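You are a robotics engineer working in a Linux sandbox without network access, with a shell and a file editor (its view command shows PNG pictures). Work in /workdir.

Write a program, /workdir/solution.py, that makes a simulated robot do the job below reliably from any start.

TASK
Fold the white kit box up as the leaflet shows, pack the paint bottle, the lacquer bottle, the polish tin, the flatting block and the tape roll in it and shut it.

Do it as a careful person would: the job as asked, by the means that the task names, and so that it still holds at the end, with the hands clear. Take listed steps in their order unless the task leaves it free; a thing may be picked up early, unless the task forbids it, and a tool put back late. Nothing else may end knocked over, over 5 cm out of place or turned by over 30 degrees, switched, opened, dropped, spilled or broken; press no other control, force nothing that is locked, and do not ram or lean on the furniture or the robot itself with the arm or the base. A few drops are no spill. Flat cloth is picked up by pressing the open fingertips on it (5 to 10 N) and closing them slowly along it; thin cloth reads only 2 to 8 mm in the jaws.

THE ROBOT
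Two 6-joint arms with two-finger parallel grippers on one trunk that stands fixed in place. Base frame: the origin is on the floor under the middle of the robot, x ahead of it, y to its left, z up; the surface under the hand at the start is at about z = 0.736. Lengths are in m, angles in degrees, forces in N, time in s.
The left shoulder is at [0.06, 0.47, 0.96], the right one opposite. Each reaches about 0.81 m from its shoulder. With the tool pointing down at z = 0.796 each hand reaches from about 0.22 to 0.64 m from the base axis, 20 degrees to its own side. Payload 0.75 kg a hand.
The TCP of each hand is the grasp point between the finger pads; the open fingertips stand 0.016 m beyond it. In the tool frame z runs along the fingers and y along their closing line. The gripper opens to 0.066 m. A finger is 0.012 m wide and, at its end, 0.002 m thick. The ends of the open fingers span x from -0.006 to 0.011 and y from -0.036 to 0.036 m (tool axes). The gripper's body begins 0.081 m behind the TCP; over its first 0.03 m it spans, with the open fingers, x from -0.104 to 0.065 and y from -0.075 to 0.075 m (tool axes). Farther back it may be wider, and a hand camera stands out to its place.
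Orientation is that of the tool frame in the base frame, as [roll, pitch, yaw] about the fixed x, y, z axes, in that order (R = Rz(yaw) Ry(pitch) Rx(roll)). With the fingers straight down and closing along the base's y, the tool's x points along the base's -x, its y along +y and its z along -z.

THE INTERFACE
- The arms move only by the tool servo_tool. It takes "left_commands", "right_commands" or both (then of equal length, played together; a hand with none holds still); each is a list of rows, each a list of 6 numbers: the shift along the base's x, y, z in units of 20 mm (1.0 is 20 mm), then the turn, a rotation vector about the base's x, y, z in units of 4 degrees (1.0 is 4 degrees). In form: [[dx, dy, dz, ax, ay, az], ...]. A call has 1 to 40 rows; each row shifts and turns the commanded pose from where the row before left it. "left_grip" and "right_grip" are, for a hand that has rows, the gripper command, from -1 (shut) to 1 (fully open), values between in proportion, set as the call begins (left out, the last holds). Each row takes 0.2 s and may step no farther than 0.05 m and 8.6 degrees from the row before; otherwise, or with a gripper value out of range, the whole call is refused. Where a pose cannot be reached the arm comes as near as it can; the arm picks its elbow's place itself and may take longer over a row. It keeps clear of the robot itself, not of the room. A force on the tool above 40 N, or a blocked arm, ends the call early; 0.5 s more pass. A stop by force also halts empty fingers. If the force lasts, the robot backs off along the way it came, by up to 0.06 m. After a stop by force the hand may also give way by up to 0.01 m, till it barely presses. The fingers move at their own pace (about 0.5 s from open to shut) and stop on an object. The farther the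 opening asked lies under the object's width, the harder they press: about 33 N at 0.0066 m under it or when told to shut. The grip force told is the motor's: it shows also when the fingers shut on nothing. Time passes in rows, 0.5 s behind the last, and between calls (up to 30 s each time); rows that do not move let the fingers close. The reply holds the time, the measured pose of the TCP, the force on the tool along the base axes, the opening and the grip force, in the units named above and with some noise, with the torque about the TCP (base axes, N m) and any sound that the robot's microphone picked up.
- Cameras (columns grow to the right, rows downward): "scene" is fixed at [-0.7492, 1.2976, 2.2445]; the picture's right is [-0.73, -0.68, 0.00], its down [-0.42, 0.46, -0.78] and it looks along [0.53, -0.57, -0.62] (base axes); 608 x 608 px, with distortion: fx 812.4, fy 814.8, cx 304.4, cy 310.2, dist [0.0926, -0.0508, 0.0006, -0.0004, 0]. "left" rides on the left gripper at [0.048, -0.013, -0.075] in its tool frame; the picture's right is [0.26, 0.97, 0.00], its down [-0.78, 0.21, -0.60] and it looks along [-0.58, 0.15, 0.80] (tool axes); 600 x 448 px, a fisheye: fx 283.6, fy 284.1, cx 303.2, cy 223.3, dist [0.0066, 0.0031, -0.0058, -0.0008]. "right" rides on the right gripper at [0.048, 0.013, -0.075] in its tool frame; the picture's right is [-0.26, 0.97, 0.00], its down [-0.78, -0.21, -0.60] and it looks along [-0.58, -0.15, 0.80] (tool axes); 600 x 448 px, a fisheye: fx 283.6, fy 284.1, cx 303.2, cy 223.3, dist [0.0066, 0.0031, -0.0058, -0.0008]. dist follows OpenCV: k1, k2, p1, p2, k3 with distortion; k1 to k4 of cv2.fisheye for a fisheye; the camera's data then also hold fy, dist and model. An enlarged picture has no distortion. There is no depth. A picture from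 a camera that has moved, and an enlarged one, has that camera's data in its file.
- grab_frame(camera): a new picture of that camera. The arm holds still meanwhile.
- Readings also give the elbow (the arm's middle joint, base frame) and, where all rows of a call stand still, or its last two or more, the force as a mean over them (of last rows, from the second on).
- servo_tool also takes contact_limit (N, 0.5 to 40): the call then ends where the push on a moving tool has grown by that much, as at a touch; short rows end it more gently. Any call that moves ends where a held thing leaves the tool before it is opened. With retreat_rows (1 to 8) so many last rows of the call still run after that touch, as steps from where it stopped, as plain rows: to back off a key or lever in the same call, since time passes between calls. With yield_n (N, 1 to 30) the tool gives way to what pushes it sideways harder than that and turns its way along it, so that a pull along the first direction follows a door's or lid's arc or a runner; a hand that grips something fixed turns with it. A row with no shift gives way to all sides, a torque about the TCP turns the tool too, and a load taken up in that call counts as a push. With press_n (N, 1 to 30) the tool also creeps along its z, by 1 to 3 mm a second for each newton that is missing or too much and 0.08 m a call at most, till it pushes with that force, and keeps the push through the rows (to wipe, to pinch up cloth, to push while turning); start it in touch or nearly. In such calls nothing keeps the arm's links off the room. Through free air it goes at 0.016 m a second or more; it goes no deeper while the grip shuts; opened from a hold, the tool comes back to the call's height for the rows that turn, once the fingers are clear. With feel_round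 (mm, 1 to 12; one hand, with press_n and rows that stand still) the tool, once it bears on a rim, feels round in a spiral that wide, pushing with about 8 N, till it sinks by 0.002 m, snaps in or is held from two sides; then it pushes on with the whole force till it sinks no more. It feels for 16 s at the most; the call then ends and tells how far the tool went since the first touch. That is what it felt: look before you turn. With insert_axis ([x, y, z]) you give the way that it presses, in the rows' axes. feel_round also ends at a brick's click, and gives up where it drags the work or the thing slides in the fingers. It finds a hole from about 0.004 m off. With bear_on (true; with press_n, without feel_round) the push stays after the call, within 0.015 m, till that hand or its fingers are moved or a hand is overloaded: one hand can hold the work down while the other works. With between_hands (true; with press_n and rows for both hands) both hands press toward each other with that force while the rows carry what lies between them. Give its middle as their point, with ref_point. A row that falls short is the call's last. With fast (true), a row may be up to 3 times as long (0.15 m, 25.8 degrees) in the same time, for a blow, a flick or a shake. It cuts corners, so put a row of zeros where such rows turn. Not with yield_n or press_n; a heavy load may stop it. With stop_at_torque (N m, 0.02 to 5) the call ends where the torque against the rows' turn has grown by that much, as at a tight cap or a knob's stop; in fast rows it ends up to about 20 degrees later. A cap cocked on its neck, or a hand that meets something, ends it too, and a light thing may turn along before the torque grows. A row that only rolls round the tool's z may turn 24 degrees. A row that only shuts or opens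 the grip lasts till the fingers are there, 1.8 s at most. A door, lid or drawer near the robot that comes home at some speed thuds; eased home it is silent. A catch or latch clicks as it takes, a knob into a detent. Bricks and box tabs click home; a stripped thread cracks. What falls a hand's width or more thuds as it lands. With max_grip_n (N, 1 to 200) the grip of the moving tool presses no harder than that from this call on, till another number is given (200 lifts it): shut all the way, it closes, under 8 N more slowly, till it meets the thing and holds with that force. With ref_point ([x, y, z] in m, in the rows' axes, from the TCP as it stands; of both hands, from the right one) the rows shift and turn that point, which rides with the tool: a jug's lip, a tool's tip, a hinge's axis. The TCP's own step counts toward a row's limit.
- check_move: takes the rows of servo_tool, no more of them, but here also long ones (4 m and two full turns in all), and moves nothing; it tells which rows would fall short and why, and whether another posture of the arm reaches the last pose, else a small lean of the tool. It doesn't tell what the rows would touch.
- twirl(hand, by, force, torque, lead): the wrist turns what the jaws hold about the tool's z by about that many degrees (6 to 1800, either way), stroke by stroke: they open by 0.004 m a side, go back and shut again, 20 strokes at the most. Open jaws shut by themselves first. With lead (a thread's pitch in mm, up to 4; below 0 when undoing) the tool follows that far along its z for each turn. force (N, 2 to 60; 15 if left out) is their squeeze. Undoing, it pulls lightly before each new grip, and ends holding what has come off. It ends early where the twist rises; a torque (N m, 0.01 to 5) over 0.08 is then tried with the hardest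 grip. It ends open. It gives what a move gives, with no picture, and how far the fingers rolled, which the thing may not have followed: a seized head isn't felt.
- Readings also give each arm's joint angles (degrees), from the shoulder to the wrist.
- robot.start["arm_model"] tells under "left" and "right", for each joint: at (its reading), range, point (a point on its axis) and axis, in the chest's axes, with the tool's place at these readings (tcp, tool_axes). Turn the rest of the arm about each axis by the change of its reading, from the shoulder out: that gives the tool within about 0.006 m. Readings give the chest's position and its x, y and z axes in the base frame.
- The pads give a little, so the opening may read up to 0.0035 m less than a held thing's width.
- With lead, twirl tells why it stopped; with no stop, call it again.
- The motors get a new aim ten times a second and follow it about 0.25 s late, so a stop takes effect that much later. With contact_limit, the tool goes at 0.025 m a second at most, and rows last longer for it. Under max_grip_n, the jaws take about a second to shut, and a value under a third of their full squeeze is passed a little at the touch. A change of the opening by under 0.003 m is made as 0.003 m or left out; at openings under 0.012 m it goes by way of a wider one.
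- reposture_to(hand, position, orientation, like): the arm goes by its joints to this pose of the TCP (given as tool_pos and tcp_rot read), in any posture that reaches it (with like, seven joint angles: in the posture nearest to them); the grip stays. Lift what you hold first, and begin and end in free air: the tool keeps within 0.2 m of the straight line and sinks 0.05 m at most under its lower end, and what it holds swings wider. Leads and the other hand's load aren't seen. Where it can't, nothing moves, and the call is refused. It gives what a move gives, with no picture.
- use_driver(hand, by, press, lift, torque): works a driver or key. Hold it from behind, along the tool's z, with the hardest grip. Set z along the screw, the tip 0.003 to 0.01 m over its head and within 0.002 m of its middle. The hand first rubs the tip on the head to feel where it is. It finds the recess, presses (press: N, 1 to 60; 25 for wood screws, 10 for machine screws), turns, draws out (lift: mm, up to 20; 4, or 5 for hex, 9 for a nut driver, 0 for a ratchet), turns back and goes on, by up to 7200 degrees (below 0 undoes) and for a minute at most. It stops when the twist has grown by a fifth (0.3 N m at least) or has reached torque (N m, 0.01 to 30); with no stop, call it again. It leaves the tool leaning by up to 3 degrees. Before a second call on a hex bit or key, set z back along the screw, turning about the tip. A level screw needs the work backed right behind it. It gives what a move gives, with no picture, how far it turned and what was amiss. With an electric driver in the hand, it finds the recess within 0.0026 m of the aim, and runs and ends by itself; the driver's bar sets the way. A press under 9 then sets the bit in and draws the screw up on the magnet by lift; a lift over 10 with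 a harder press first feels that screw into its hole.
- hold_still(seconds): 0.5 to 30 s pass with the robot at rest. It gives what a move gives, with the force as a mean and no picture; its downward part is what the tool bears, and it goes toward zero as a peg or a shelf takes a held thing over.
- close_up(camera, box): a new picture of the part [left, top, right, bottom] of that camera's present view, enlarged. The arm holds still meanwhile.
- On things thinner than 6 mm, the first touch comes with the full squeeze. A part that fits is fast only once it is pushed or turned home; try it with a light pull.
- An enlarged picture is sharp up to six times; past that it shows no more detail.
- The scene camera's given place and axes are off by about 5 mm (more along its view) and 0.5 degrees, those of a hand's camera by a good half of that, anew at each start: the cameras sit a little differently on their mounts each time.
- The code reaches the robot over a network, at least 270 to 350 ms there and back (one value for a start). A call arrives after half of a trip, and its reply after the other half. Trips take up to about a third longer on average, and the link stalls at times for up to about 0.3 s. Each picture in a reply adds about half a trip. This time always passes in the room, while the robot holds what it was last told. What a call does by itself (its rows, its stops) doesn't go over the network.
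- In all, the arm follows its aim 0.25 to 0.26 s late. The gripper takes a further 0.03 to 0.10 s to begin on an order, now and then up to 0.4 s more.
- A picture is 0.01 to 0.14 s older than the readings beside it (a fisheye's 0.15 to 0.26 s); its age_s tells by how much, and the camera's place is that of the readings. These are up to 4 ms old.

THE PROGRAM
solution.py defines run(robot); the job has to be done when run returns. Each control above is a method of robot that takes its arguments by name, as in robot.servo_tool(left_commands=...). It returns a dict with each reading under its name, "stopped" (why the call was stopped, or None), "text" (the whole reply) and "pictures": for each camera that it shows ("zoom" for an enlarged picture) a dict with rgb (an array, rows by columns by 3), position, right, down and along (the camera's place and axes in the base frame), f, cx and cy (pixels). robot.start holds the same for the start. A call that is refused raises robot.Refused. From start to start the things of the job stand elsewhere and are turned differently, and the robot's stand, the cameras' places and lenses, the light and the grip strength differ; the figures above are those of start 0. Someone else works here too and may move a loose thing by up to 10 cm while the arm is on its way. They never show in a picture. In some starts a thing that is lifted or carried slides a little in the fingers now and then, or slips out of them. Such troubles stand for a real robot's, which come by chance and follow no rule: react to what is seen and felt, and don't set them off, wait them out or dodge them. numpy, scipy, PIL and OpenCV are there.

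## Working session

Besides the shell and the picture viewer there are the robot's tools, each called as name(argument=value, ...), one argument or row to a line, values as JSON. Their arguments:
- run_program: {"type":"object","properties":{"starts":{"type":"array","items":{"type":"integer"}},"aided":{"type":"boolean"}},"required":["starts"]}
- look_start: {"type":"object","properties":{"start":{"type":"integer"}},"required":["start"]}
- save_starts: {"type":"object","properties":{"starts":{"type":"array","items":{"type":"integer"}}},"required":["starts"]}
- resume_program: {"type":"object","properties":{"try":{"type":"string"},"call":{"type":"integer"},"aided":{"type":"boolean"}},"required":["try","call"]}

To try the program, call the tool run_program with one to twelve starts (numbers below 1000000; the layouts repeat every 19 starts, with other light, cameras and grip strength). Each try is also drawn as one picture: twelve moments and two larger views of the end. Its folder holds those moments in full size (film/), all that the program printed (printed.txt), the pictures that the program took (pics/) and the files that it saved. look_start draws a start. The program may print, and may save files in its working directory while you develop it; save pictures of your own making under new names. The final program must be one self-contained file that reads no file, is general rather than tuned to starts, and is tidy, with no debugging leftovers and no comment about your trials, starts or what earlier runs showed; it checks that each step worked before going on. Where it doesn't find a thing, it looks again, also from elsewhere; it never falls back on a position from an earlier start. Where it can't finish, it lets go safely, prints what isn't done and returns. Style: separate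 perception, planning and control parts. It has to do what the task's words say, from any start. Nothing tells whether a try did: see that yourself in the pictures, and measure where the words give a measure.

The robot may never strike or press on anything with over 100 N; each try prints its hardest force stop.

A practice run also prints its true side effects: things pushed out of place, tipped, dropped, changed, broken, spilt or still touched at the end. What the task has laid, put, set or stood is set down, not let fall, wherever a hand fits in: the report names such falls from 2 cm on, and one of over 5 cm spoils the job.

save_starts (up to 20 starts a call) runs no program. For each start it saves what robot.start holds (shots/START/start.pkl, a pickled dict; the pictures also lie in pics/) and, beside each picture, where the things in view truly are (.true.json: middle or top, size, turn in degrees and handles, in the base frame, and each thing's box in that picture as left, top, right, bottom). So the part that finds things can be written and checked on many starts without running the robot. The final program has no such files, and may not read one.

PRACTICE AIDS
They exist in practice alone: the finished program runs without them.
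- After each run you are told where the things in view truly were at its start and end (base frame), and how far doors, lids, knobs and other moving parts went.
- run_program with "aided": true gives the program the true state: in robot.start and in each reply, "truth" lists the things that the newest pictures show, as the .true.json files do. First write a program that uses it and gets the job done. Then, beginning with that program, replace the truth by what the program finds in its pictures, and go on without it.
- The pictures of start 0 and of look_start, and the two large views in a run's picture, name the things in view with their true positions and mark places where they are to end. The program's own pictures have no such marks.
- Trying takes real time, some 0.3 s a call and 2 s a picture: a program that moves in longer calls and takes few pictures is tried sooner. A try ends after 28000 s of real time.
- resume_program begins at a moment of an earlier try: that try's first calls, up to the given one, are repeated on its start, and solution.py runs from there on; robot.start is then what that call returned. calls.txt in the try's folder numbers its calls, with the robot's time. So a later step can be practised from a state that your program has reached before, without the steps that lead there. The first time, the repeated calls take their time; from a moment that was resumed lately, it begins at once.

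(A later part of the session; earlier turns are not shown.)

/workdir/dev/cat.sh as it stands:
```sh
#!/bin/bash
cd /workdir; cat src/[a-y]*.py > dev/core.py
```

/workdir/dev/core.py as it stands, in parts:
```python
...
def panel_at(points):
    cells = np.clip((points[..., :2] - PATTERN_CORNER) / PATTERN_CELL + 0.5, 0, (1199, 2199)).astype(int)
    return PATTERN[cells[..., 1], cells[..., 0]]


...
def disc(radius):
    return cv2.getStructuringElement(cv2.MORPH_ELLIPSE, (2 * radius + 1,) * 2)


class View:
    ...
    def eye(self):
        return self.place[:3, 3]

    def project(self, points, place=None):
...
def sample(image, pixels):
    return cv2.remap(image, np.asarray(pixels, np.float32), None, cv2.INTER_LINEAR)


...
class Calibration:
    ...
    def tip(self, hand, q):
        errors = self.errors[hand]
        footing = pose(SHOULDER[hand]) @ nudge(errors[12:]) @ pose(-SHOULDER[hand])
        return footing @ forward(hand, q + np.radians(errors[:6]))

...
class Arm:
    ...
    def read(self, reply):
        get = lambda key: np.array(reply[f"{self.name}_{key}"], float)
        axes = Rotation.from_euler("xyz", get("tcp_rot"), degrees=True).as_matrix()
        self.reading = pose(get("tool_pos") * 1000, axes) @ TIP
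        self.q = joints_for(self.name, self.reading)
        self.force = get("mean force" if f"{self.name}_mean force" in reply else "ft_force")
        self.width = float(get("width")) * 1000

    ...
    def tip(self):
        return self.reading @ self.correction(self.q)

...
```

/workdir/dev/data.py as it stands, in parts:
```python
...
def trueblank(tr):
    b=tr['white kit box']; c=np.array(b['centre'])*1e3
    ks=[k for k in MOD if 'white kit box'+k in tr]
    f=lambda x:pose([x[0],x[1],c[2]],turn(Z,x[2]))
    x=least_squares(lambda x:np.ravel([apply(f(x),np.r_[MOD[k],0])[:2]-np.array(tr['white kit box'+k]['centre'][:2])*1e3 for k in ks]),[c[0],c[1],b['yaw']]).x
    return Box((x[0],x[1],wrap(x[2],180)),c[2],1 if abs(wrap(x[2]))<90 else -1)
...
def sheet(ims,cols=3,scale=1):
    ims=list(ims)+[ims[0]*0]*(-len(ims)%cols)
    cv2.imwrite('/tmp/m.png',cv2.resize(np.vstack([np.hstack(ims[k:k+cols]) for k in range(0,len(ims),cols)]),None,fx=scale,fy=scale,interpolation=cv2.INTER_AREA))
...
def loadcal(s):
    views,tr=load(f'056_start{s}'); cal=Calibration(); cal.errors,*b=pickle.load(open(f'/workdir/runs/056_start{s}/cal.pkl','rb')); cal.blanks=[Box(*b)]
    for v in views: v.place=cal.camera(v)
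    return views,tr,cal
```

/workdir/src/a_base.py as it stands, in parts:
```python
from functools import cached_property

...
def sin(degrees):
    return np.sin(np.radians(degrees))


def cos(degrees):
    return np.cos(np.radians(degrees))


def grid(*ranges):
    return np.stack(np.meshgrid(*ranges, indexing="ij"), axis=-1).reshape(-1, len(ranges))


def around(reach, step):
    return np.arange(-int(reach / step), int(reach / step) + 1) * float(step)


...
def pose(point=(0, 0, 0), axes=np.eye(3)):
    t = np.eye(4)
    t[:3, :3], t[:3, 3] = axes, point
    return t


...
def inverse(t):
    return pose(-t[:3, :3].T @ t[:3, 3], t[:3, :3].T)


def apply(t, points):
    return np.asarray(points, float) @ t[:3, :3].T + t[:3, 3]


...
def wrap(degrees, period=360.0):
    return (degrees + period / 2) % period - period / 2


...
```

View /tmp/m.png

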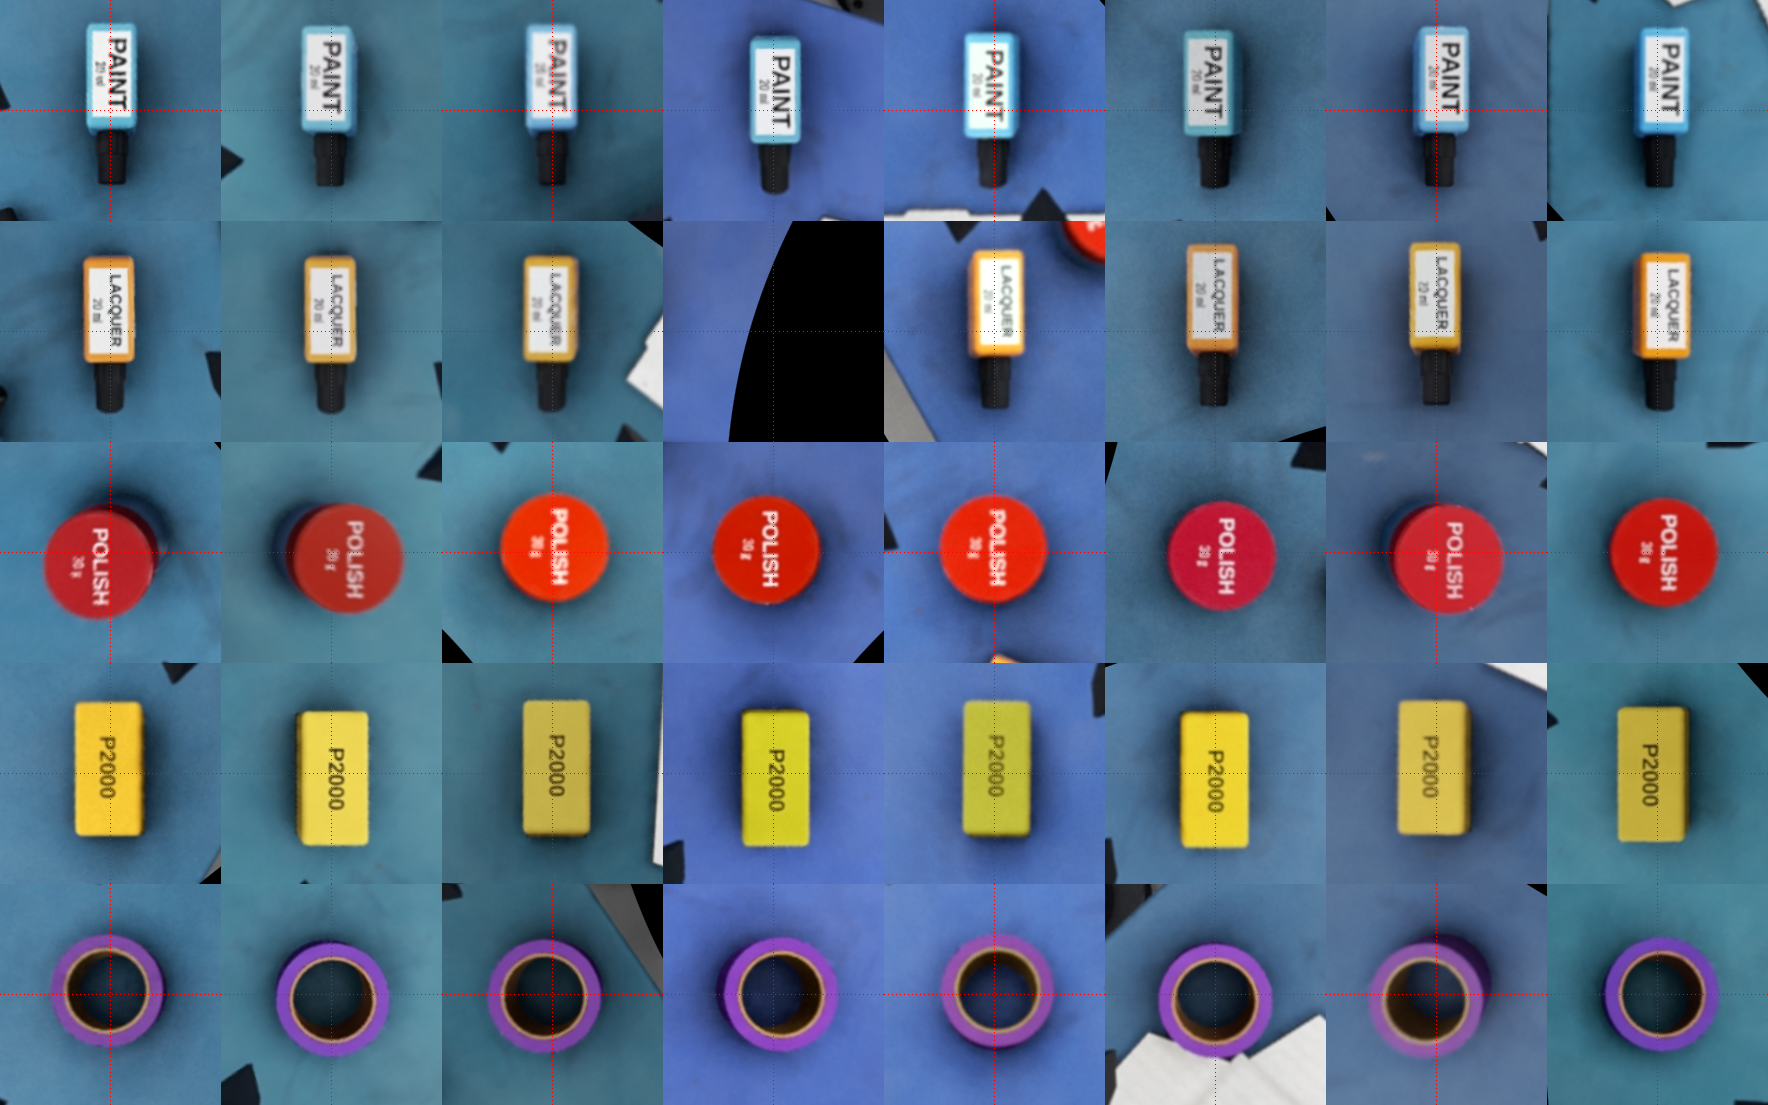

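```bash
cd /workdir && cat > src/b3_items.py <<'E'
# ============================================================== perception: the things to pack and the table

def colour_maps(view):
    """For each colour that matters, which pixels have it."""
    hue, saturation, value = cv2.split(cv2.cvtColor(view.light, cv2.COLOR_RGB2HSV))

    def tinted(first, last, least_saturation, least_value):
        return ((hue - first) % 360 < last - first) & (saturation > least_saturation) & (value > least_value)

    maps = {"red": tinted(-28, 26, 0.5, 0.42), "orange": tinted(12, 62, 0.3, 0.45), "yellow": tinted(34, 78, 0.42, 0.5),
            "blue": tinted(165, 245, 0.15, 0.3), "table": tinted(165, 245, 0.22, 0.22),
            "purple": tinted(249, 320, 0.28, 0.38), "black": value < 0.3}
    white = (saturation < 0.25) & (value > 0.45)
    green = view.light[..., 1]
    sky = maps["blue"] & (green > 1.25 * np.median(np.r_[green[maps["table"]], 0.5]))
    maps |= {"paint": white | sky, "lacquer": white | maps["orange"]}
    return {name: np.float32(mask) for name, mask in maps.items()}


def strip(x0, x1, y0, y1):
    return lambda x, y: np.minimum(np.minimum(x - x0, x1 - x), np.minimum(y - y0, y1 - y))


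def ring(inner, outer):
    return lambda x, y: np.minimum(np.hypot(x, y) - inner, outer - np.hypot(x, y))


def fringe(shape, near, far):
    return lambda x, y: np.minimum(-shape(x, y) - near, far + shape(x, y))


def bottle_zones(body, border):
    """Zones of a top view: (colour, whether it is wanted there, height, shape)."""
    cap = strip(15, 36, -5.5, 5.5)
    return [(body, True, 22, strip(-35, 9, -9, 9)), (border, True, 22, strip(-37, 11, 9, 12)),
            (border, True, 22, strip(-37, 11, -12, -9)), (border, True, 22, strip(-38, -34, -11, 11)),
            ("black", True, 13, cap), ("black", False, 13, fringe(cap, 5, 10))]


def plain_zones(colour, height, shape):
    return [(colour, True, height, shape), (colour, False, height, fringe(shape, 0, 6))]


class Kind(NamedTuple):
    """A thing to pack; its own x runs along its length."""
    length: float
    width: float
    height: float
    period: float  # the turn after which it looks the same; 0 if it is round
    hold: float  # where along its length it is gripped
    zones: list


KINDS = {
    "paint bottle": Kind(76, 24, 22, 360, -10, bottle_zones("paint", "blue")),
    "lacquer bottle": Kind(76, 24, 22, 360, -10, bottle_zones("lacquer", "orange")),
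    "polish tin": Kind(51, 51, 20, 0, 0, plain_zones("red", 20, ring(-9, 25.5))),
    "flatting block": Kind(64, 32, 20, 180, 0, plain_zones("yellow", 20, strip(-32, 32, -16, 16))),
    "tape roll": Kind(54, 54, 18, 0, 0, plain_zones("purple", 18, ring(20.5, 27))),
}


class Item(NamedTuple):
    point: np.ndarray  # the middle of its underside
    yaw: float
    score: float


def top_view(view, image, cells, height):
    return sample(image, view.project(np.dstack([cells, np.full(cells.shape[:2], height)])))


def cell_grid(middle, reach, cell):
    offsets = around(reach, cell)
    return (grid(offsets, offsets) + middle[:2]).reshape(len(offsets), -1, 2)


def match_item(view, maps, kind, middle, reach, cell, yaws):
    cells, kernel = cell_grid(middle, reach, cell), cell_grid(np.zeros(2), 48, cell)
    tops = {zone: top_view(view, maps[zone[0]], cells, middle[2] + zone[1]) for zone in {z[::2] for z in kind.zones}}
    best = Item(middle, 0.0, 0.0)
    for yaw in yaws:
        score = 1.0
        for colour, wanted, height, shape in kind.zones:
            mask = np.clip(shape(kernel @ (cos(yaw), sin(yaw)), kernel @ (-sin(yaw), cos(yaw))) / cell + 0.5, 0, 1)
            share = cv2.filter2D(tops[colour, height], -1, np.float32(mask / mask.sum()), borderType=cv2.BORDER_CONSTANT)
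            score = score * (share if wanted else (1 - share) ** 2)
        if score.max() > best.score:
            best = Item(np.r_[cells.reshape(-1, 2)[score.argmax()], middle[2]], yaw, score.max())
    return best


def find_item(view, kind, middle, reach):
    """The best match of a thing that lies at the height of this point, within reach of it."""
    maps = colour_maps(view)
    rough = match_item(view, maps, kind, middle, reach + 48, 2.5, np.arange(0, kind.period or 1, 12))
    return match_item(view, maps, kind, rough.point, 54, 1, rough.yaw + around(9 if kind.period else 0, 1.5))


class Table:
    """Where the pictures show bare table top, with the blank and the things to pack taken as absent."""

    CELL = 5.0

    def __init__(self, views, blank, items):
        self.cells = cell_grid(np.array([450.0, 0.0]), 850, self.CELL)
        bare = np.zeros(self.cells.shape[:2], bool)
        for view in views:
            near = np.linalg.norm(self.cells - view.eye[:2], axis=-1) < 2.2 * (view.eye[2] - blank.height)
            bare |= near & (top_view(view, colour_maps(view)["table"] * view.clear, self.cells, blank.height) > 0.9)
        loose = panel_at((self.cells - blank.spot[:2]) @ blank.place[:2, :2]) >= 0
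        for item in items:
            loose |= np.linalg.norm(self.cells - item.point[:2], axis=-1) < 42
        bare = cv2.morphologyEx(np.uint8(bare) | cv2.dilate(np.uint8(loose), disc(1)), cv2.MORPH_CLOSE, disc(4))
        self.room = cv2.distanceTransform(bare, cv2.DIST_L2, 5) * self.CELL

    def room_at(self, points):
        """The distance from these points to the table's edge or to anything else on it."""
        index = np.clip((points[..., :2] - self.cells[0, 0]) / self.CELL + 0.5, 0, len(self.cells) - 1).astype(int)
        return self.room[index[..., 0], index[..., 1]]


E
sed -i 's/^from functools import cached_property/from functools import cached_property\nfrom typing import NamedTuple/' src/a_base.py; dev/cat.sh
cat > /tmp/t5.py <<'E'
import sys; sys.path.insert(0,'dev'); from data import *
ims=[]
for s in (1,3,5,8,13,14,15,18):
    views,tr,cal=loadcal(s); T=trueblank(tr); b=cal.blanks[-1]; G=b.place@inverse(T.place); t0=time.time(); its=[]
    for n,k in KINDS.items():
        o=''; best=None
        P=G@pose(np.array(tr[n]['centre'])*1e3)
        pre=min(views,key=lambda v:np.linalg.norm(apply(cal.tip(v.hand,v.q),Z*75)-P[:3,3]))
        for v in views[:8]+[pre]:
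            t=v.truth.get(n,tr[n]); c=apply(G,np.array(t['centre'])*1e3)
            it=find_item(v,k,np.r_[v.eye[:2],b.height-1.5],380 if v is not pre else 120); e=np.linalg.norm(it.point[:2]-c[:2])
            o+=' %s%.2f'%('+' if e<10 else ' ',it.score)
            if best is None or it.score>best.score: best=it
        its.append(best)
        print(s,n[:5],o,'e%.1f y%.0f'%(e,wrap(it.yaw-t['yaw'],k.period) if k.period else 0))
    tb=Table(views,b,its); im=cv2.applyColorMap(np.uint8(np.clip(tb.room*2+60*(tb.room>0),0,255)),cv2.COLORMAP_JET)[90:270]; ims.append(im[::-1,::-1])
print(time.time()-t0)
sheet(ims,4,1.3)
E
python3 /tmp/t5.py
```

```text
1 paint   0.05 +0.81  0.07 +0.87  0.07 +0.72  0.07 +0.59 +0.81 e1.2 y0
1 lacqu   0.12 +0.14  0.00  0.60  0.08  0.65  0.01 +0.67 +0.69 e0.7 y1
1 polis   0.12 +0.78  0.00  0.42  0.00 +0.78  0.00 +0.77 +0.84 e1.8 y0
1 flatt  +0.81  0.00  0.00  0.03 +0.91  0.03  0.61  0.02 +0.94 e0.8 y0
1 tape   +0.68  0.00 +0.86  0.00 +0.82  0.01  0.00  0.00 +0.88 e2.0 y0
3 paint   0.06 +0.85  0.06  0.25  0.06  0.11  0.05 +0.85 +0.82 e0.1 y1
3 lacqu   0.22 +0.09  0.00  0.48  0.08  0.49  0.00 +0.39 +0.62 e0.8 y-0
3 polis   0.12 +0.74  0.00 +0.73  0.00  0.00  0.00 +0.36 +0.83 e1.4 y0
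3 flatt  +0.58  0.06  0.05  0.12 +0.87  0.00  0.00  0.11 +0.91 e2.1 y0
3 tape   +0.64  0.00 +0.79  0.00 +0.51  0.00  0.00  0.00 +0.88 e0.9 y0
5 paint   0.20 +0.72  0.06  0.07  0.09 +0.59  0.05  0.26 +0.82 e1.0 y0
5 lacqu   0.16  0.61  0.18  0.35  0.00  0.54  0.27  0.00 +0.64 e0.7 y-0
5 polis   0.00  0.30  0.00 +0.77  0.00  0.28  0.00  0.00 +0.84 e1.3 y0
5 flatt   0.10  0.11 +0.55  0.14  0.03  0.13 +0.76  0.00 +0.90 e2.2 y-1
5 tape   +0.76  0.00  0.00  0.00 +0.71  0.00 +0.79  0.00 +0.87 e1.9 y0
8 paint   0.04  0.11  0.12  0.23  0.07 +0.92  0.08  0.10 +0.83 e2.2 y0
8 lacqu   0.10  0.02  0.00  0.61  0.01  0.67  0.06  0.00 +0.45 e3.3 y2
8 polis   0.00 +0.73  0.00  0.03  0.00 +0.82  0.00  0.02 +0.85 e1.6 y0
8 flatt  +0.89  0.00  0.01  0.44  0.26  0.34 +0.93  0.02 +0.92 e0.4 y0
8 tape   +0.39  0.11 +0.63  0.00 +0.57  0.10 +0.75  0.00 +0.86 e0.5 y0
13 paint  +0.05 +0.97  0.08  0.05  0.02  0.13  0.05 +0.83 +0.95 e0.7 y-0
13 lacqu   0.15 +0.10  0.04  0.51  0.13  0.67  0.00  0.00 +0.56 e1.9 y-0
13 polis   0.00 +0.71  0.00  0.00  0.00 +0.76  0.00  0.00 +0.83 e0.5 y0
13 flatt  +0.73  0.09 +0.91  0.51 +0.89  0.50  0.00  0.00 +0.92 e2.5 y-0
13 tape    0.00  0.13 +0.80  0.02 +0.70  0.11 +0.77  0.00 +0.86 e1.5 y0
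14 paint   0.46 +0.93  0.04  0.06  0.08 +0.89  0.14  0.05 +0.73 e0.7 y3
14 lacqu   0.00  0.67  0.13  0.57  0.14  0.63  0.14  0.00 +0.41 e1.5 y-0
14 polis  +0.52 +0.77  0.00 +0.64  0.01 +0.79  0.01  0.01 +0.83 e1.0 y0
14 flatt   0.13  0.00 +0.88  0.00 +0.71  0.00 +0.77  0.00 +0.94 e2.2 y0
14 tape   +0.74  0.03  0.00  0.03 +0.62  0.03 +0.62  0.00 +0.86 e1.0 y0
15 paint   0.03 +0.80  0.06 +0.41  0.04 +0.80  0.03  0.14 +0.72 e1.4 y-1
15 lacqu   0.00  0.64  0.12  0.58  0.13  0.57  0.15 +0.07 +0.53 e0.8 y-1
15 polis   0.00 +0.76  0.00  0.00  0.00 +0.73  0.00 +0.75 +0.83 e1.0 y0
15 flatt   0.05  0.48 +0.92  0.57 +0.88  0.62 +0.91  0.14 +0.93 e2.1 y-2
15 tape   +0.46  0.03 +0.77  0.00 +0.57  0.03 +0.68  0.01 +0.82 e1.4 y0
18 paint   0.04 +0.95  0.06  0.08  0.05 +0.92  0.06  0.05 +0.74 e1.6 y-3
18 lacqu   0.23 +0.12  0.27  0.56  0.00  0.45  0.00 +0.60 +0.53 e1.5 y-0
18 polis   0.00 +0.34  0.00 +0.82  0.00 +0.82  0.00 +0.82 +0.83 e0.5 y0
18 flatt  +0.89  0.02 +0.91  0.00  0.00  0.09  0.00  0.13 +0.88 e1.6 y0
18 tape   +0.74  0.00 +0.40  0.00 +0.78  0.00  0.00  0.00 +0.85 e1.1 y0
18.22794008255005
```

View /tmp/m.png

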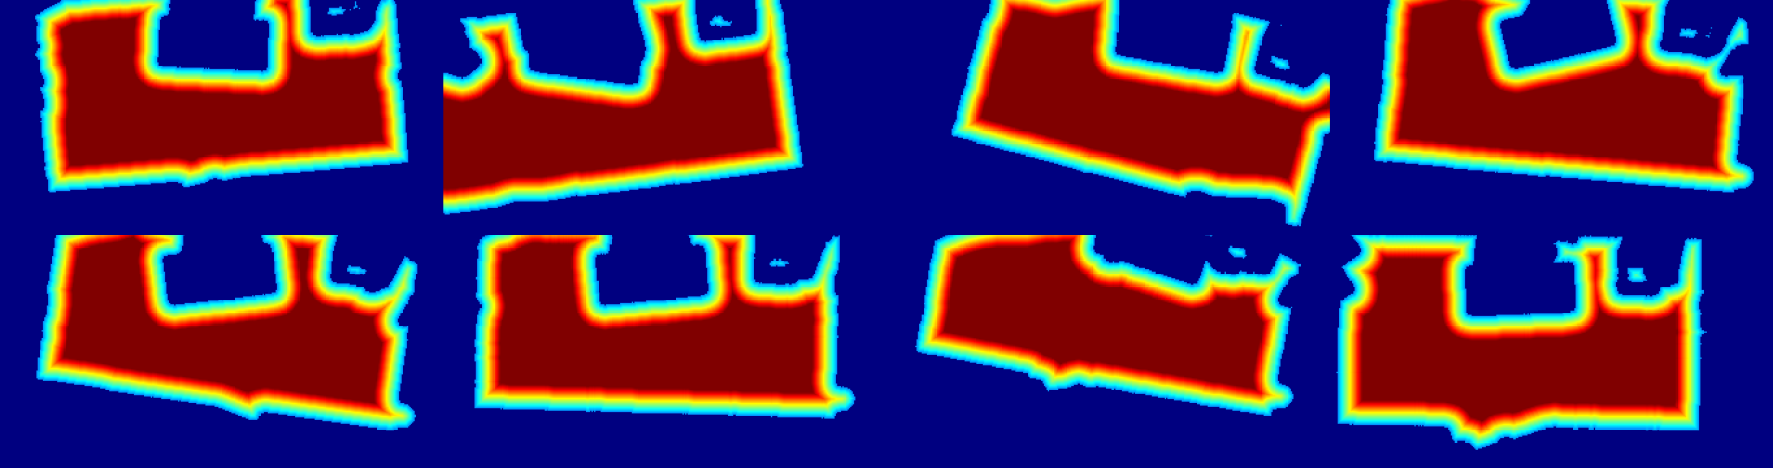

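```bash
cd /workdir && python3 - <<'E'
s=open('src/b3_items.py').read()
a=s.index('def bottle_zones'); b=s.index('class Kind')
s=s[:a]+'''def bottle_zones(body, border):
    """Zones of a top view: (colour, weight, height, shape); a weight below 0 means that the colour is absent."""
    cap = strip(15, 36, -5.5, 5.5)
    return [(body, 1, 22, strip(-35, 9, -9, 9)), (border, 0.6, 22, strip(-37, 11, 9, 12)),
            (border, 0.6, 22, strip(-37, 11, -12, -9)), (border, 0.6, 22, strip(-38, -34, -11, 11)),
            ("black", 1, 13, cap), ("black", -2, 13, fringe(cap, 6, 10)),
            ("ground", 1, 22, fringe(strip(-38, 38, -12, 12), 6, 18))]


def plain_zones(colour, height, shape, outline):
    return [(colour, 1, height, shape), (colour, -1.5, height, fringe(shape, 0, 6)),
            ("ground", 1, height, fringe(outline, 6, 18))]


'''+s[b:]
s=s.replace('''plain_zones("red", 20, ring(-9, 25.5))''','''plain_zones("red", 20, *[ring(-9, 25.5)] * 2)''').replace('''plain_zones("yellow", 20, strip(-32, 32, -16, 16))''','''plain_zones("yellow", 20, *[strip(-32, 32, -16, 16)] * 2)''').replace('''ring(20.5, 27))''','''ring(20.5, 27), ring(-9, 27))''')
s=s.replace('''"lacquer": white | maps["orange"]}''','''"lacquer": white | maps["orange"], "ground": white | maps["table"]}''')
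s=s.replace("for colour, wanted, height, shape in","for colour, weight, height, shape in").replace("score = score * (share if wanted else (1 - share) ** 2)","score = score * np.clip(share if weight > 0 else 1 - share, 0, 1) ** abs(weight)")
s=s.replace("cell_grid(np.zeros(2), 48, cell)","cell_grid(np.zeros(2), 56, cell)").replace("reach + 48, 2.5","reach + 56, 3").replace("rough.point, 54, 1,","rough.point, 62, 1,")
open('src/b3_items.py','w').write(s)
E
dev/cat.sh; python3 /tmp/t5.py > /tmp/o.txt; for n in paint lacqu polis flatt tape; do echo $n false: $(grep $n /tmp/o.txt | grep -o '  0\.[0-9]*' | sort -r | head -5) true: $(grep $n /tmp/o.txt | grep -o '+0\.[0-9]*' | sort | tr -d '+\n' | sed 's/0\././g') ; done; tail -1 /tmp/o.txt; cat dev/lay.py; python3 dev/lay.py > /dev/null
```

```text
paint false: 0.23 0.13 0.13 0.13 0.12 true: .31.38.65.75.77.77.80.81.86.86.87.87.88.88.88.88.91.92.92.93.94.95.95.95.97.98
lacqu false: 0.28 0.28 0.26 0.25 0.25 true: .09.19.19.20.20.21.25.27.29.30.46.46.49.52.54.62.62.66.67.67.68.72.72.74.75.79
polis false: 0.22 0.20 0.19 0.11 0.08 true: .32.41.65.74.74.75.75.77.77.77.77.78.79.79.79.81.82.82.83.84.84.84.84.84.84.85.85.86
flatt false: 0.42 0.26 0.24 0.21 0.21 true: .48.50.59.65.76.76.77.82.84.84.86.86.88.89.90.90.90.91.91.92.92.92.93.93.93.93.94
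tape false: 0.13 0.12 0.11 0.10 0.03 true: .19.20.27.33.49.51.51.52.58.63.66.67.68.72.73.73.76.77.78.79.79.81.81.83.84.84.87.87.88.88.89.89.89.90
21.41079068183899
import sys,json,pickle; sys.path.insert(0,'/workdir/dev')
from core import *
def things(s):
    d={}
    for c in ['scene','left','right']:
        for t in json.load(open(f'/workdir/shots/{s}/pics/000_{c}.true.json'))['things']: d.setdefault(t['name'],t)
    return d
if __name__=='__main__':
    out=[]
    for s in range(19):
        d=things(s); b=d['white kit box']; v=View(pickle.load(open(f'/workdir/shots/{s}/start.pkl','rb'))['pictures']['scene'])
        k=3.3; ys,xs=np.meshgrid(720-np.arange(440)*k,800-np.arange(210)*k)
        im=v.sample(v.project(np.stack([xs,ys,xs*0+b['centre'][2]*1e3],-1))).astype(np.uint8)[...,::-1].copy()
        px=lambda p: np.c_[(720-p[:,1])/k,(800-p[:,0])/k].astype(np.int32)
        for n,P in PANELS.items(): cv2.polylines(im,[px(P[3]+(410,-40))],True,(0,0,255),1)
        for n,t in d.items():
            if 'kit' not in n: cv2.circle(im,tuple(px(np.array([t['centre']])*1e3)[0].tolist()),10,(0,255,0),1)
        cv2.putText(im,'%d: %d %d %d'%(s,b['centre'][0]*1e3,b['centre'][1]*1e3,b['yaw']),(2,205),0,0.5,(0,255,255),1); out.append(im)
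    out.append(im*0); cv2.imwrite('/tmp/m.png',np.vstack([np.hstack(out[i:i+4]) for i in range(0,20,4)]))Traceback (most recent call last):
  File "/workdir/dev/lay.py", line 11, in <module>
    d=things(s); b=d['white kit box']; v=View(pickle.load(open(f'/workdir/shots/{s}/start.pkl','rb'))['pictures']['scene'])
                                         ~~~~^^^^^^^^^^^^^^^^^^^^^^^^^^^^^^^^^^^^^^^^^^^^^^^^^^^^^^^^^^^^^^^^^^^^^^^^^^^^^^
TypeError: View.__init__() missing 2 required positional arguments: 'hand' and 'q'
```

View /tmp/m.png

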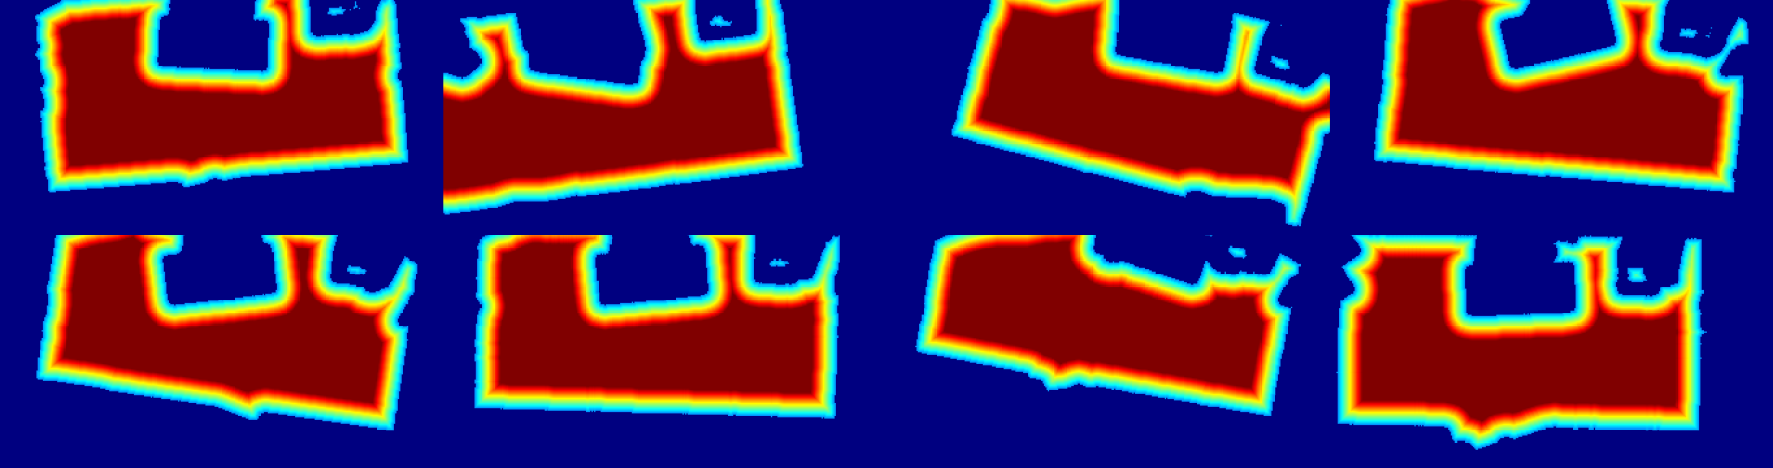

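```bash
cd /workdir && python3 - <<'E'
s=open('src/b3_items.py').read()
s=s.replace('''"orange": tinted(12, 62, 0.3, 0.45)''','''"orange": tinted(0, 85, 0.12, 0.42)''')
s=s.replace('''("ground", 1, 22, fringe(strip(-38, 38, -12, 12), 6, 18))]''','''("ground", 1.5, 22, fringe(strip(-38, 38, -12, 12), 8, 18))]''').replace('''("ground", 1, height, fringe(outline, 6, 18))''','''("ground", 1.5, height, fringe(outline, 8, 18))''')
s=s.replace('''"ground": white | maps["table"]}''','''"ground": white & ~maps["orange"] | maps["table"]}''')
open('src/b3_items.py','w').write(s)
E
dev/cat.sh; python3 /tmp/t5.py > /tmp/o.txt; for n in paint lacqu polis flatt tape; do echo $n false: $(grep $n /tmp/o.txt | grep -o '  0\.[0-9]*' | sort -r | head -5) true: $(grep $n /tmp/o.txt | grep -o '+0\.[0-9]*' | sort | tr -d '+\n' | sed 's/0\././g') ; done; cp old/core2.py dev/core2.py; sed -i 's/^from core import/from core2 import/' dev/lay.py; python3 dev/lay.py > /dev/null
```

```text
paint false: 0.21 0.13 0.12 0.11 0.11 true: .24.27.65.75.77.77.80.81.86.86.87.87.88.88.88.88.89.91.92.93.93.94.95.95.97.98
lacqu false: 0.30 0.27 0.25 0.24 0.22 true: .10.26.33.36.37.39.48.64.68.72.72.73.73.75.75.79.80.80.80.85.85.85.86.87.89.90.90.90.90.95
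polis false: 0.25 0.18 0.16 0.15 0.10 true: .32.59.74.74.75.75.77.77.78.78.78.79.79.80.81.82.82.84.84.84.84.84.84.84.85.85.86
flatt false: 0.41 0.35 0.19 0.19 0.17 true: .44.57.59.72.73.77.83.85.85.86.86.89.89.90.90.90.91.91.92.92.92.92.93.93.93.94
tape false: 0.13 0.12 0.11 0.10 0.03 true: .13.14.21.28.42.42.47.50.58.62.66.67.69.71.73.74.75.77.78.79.79.81.81.83.84.84.87.87.88.88.89.89.89.90
```

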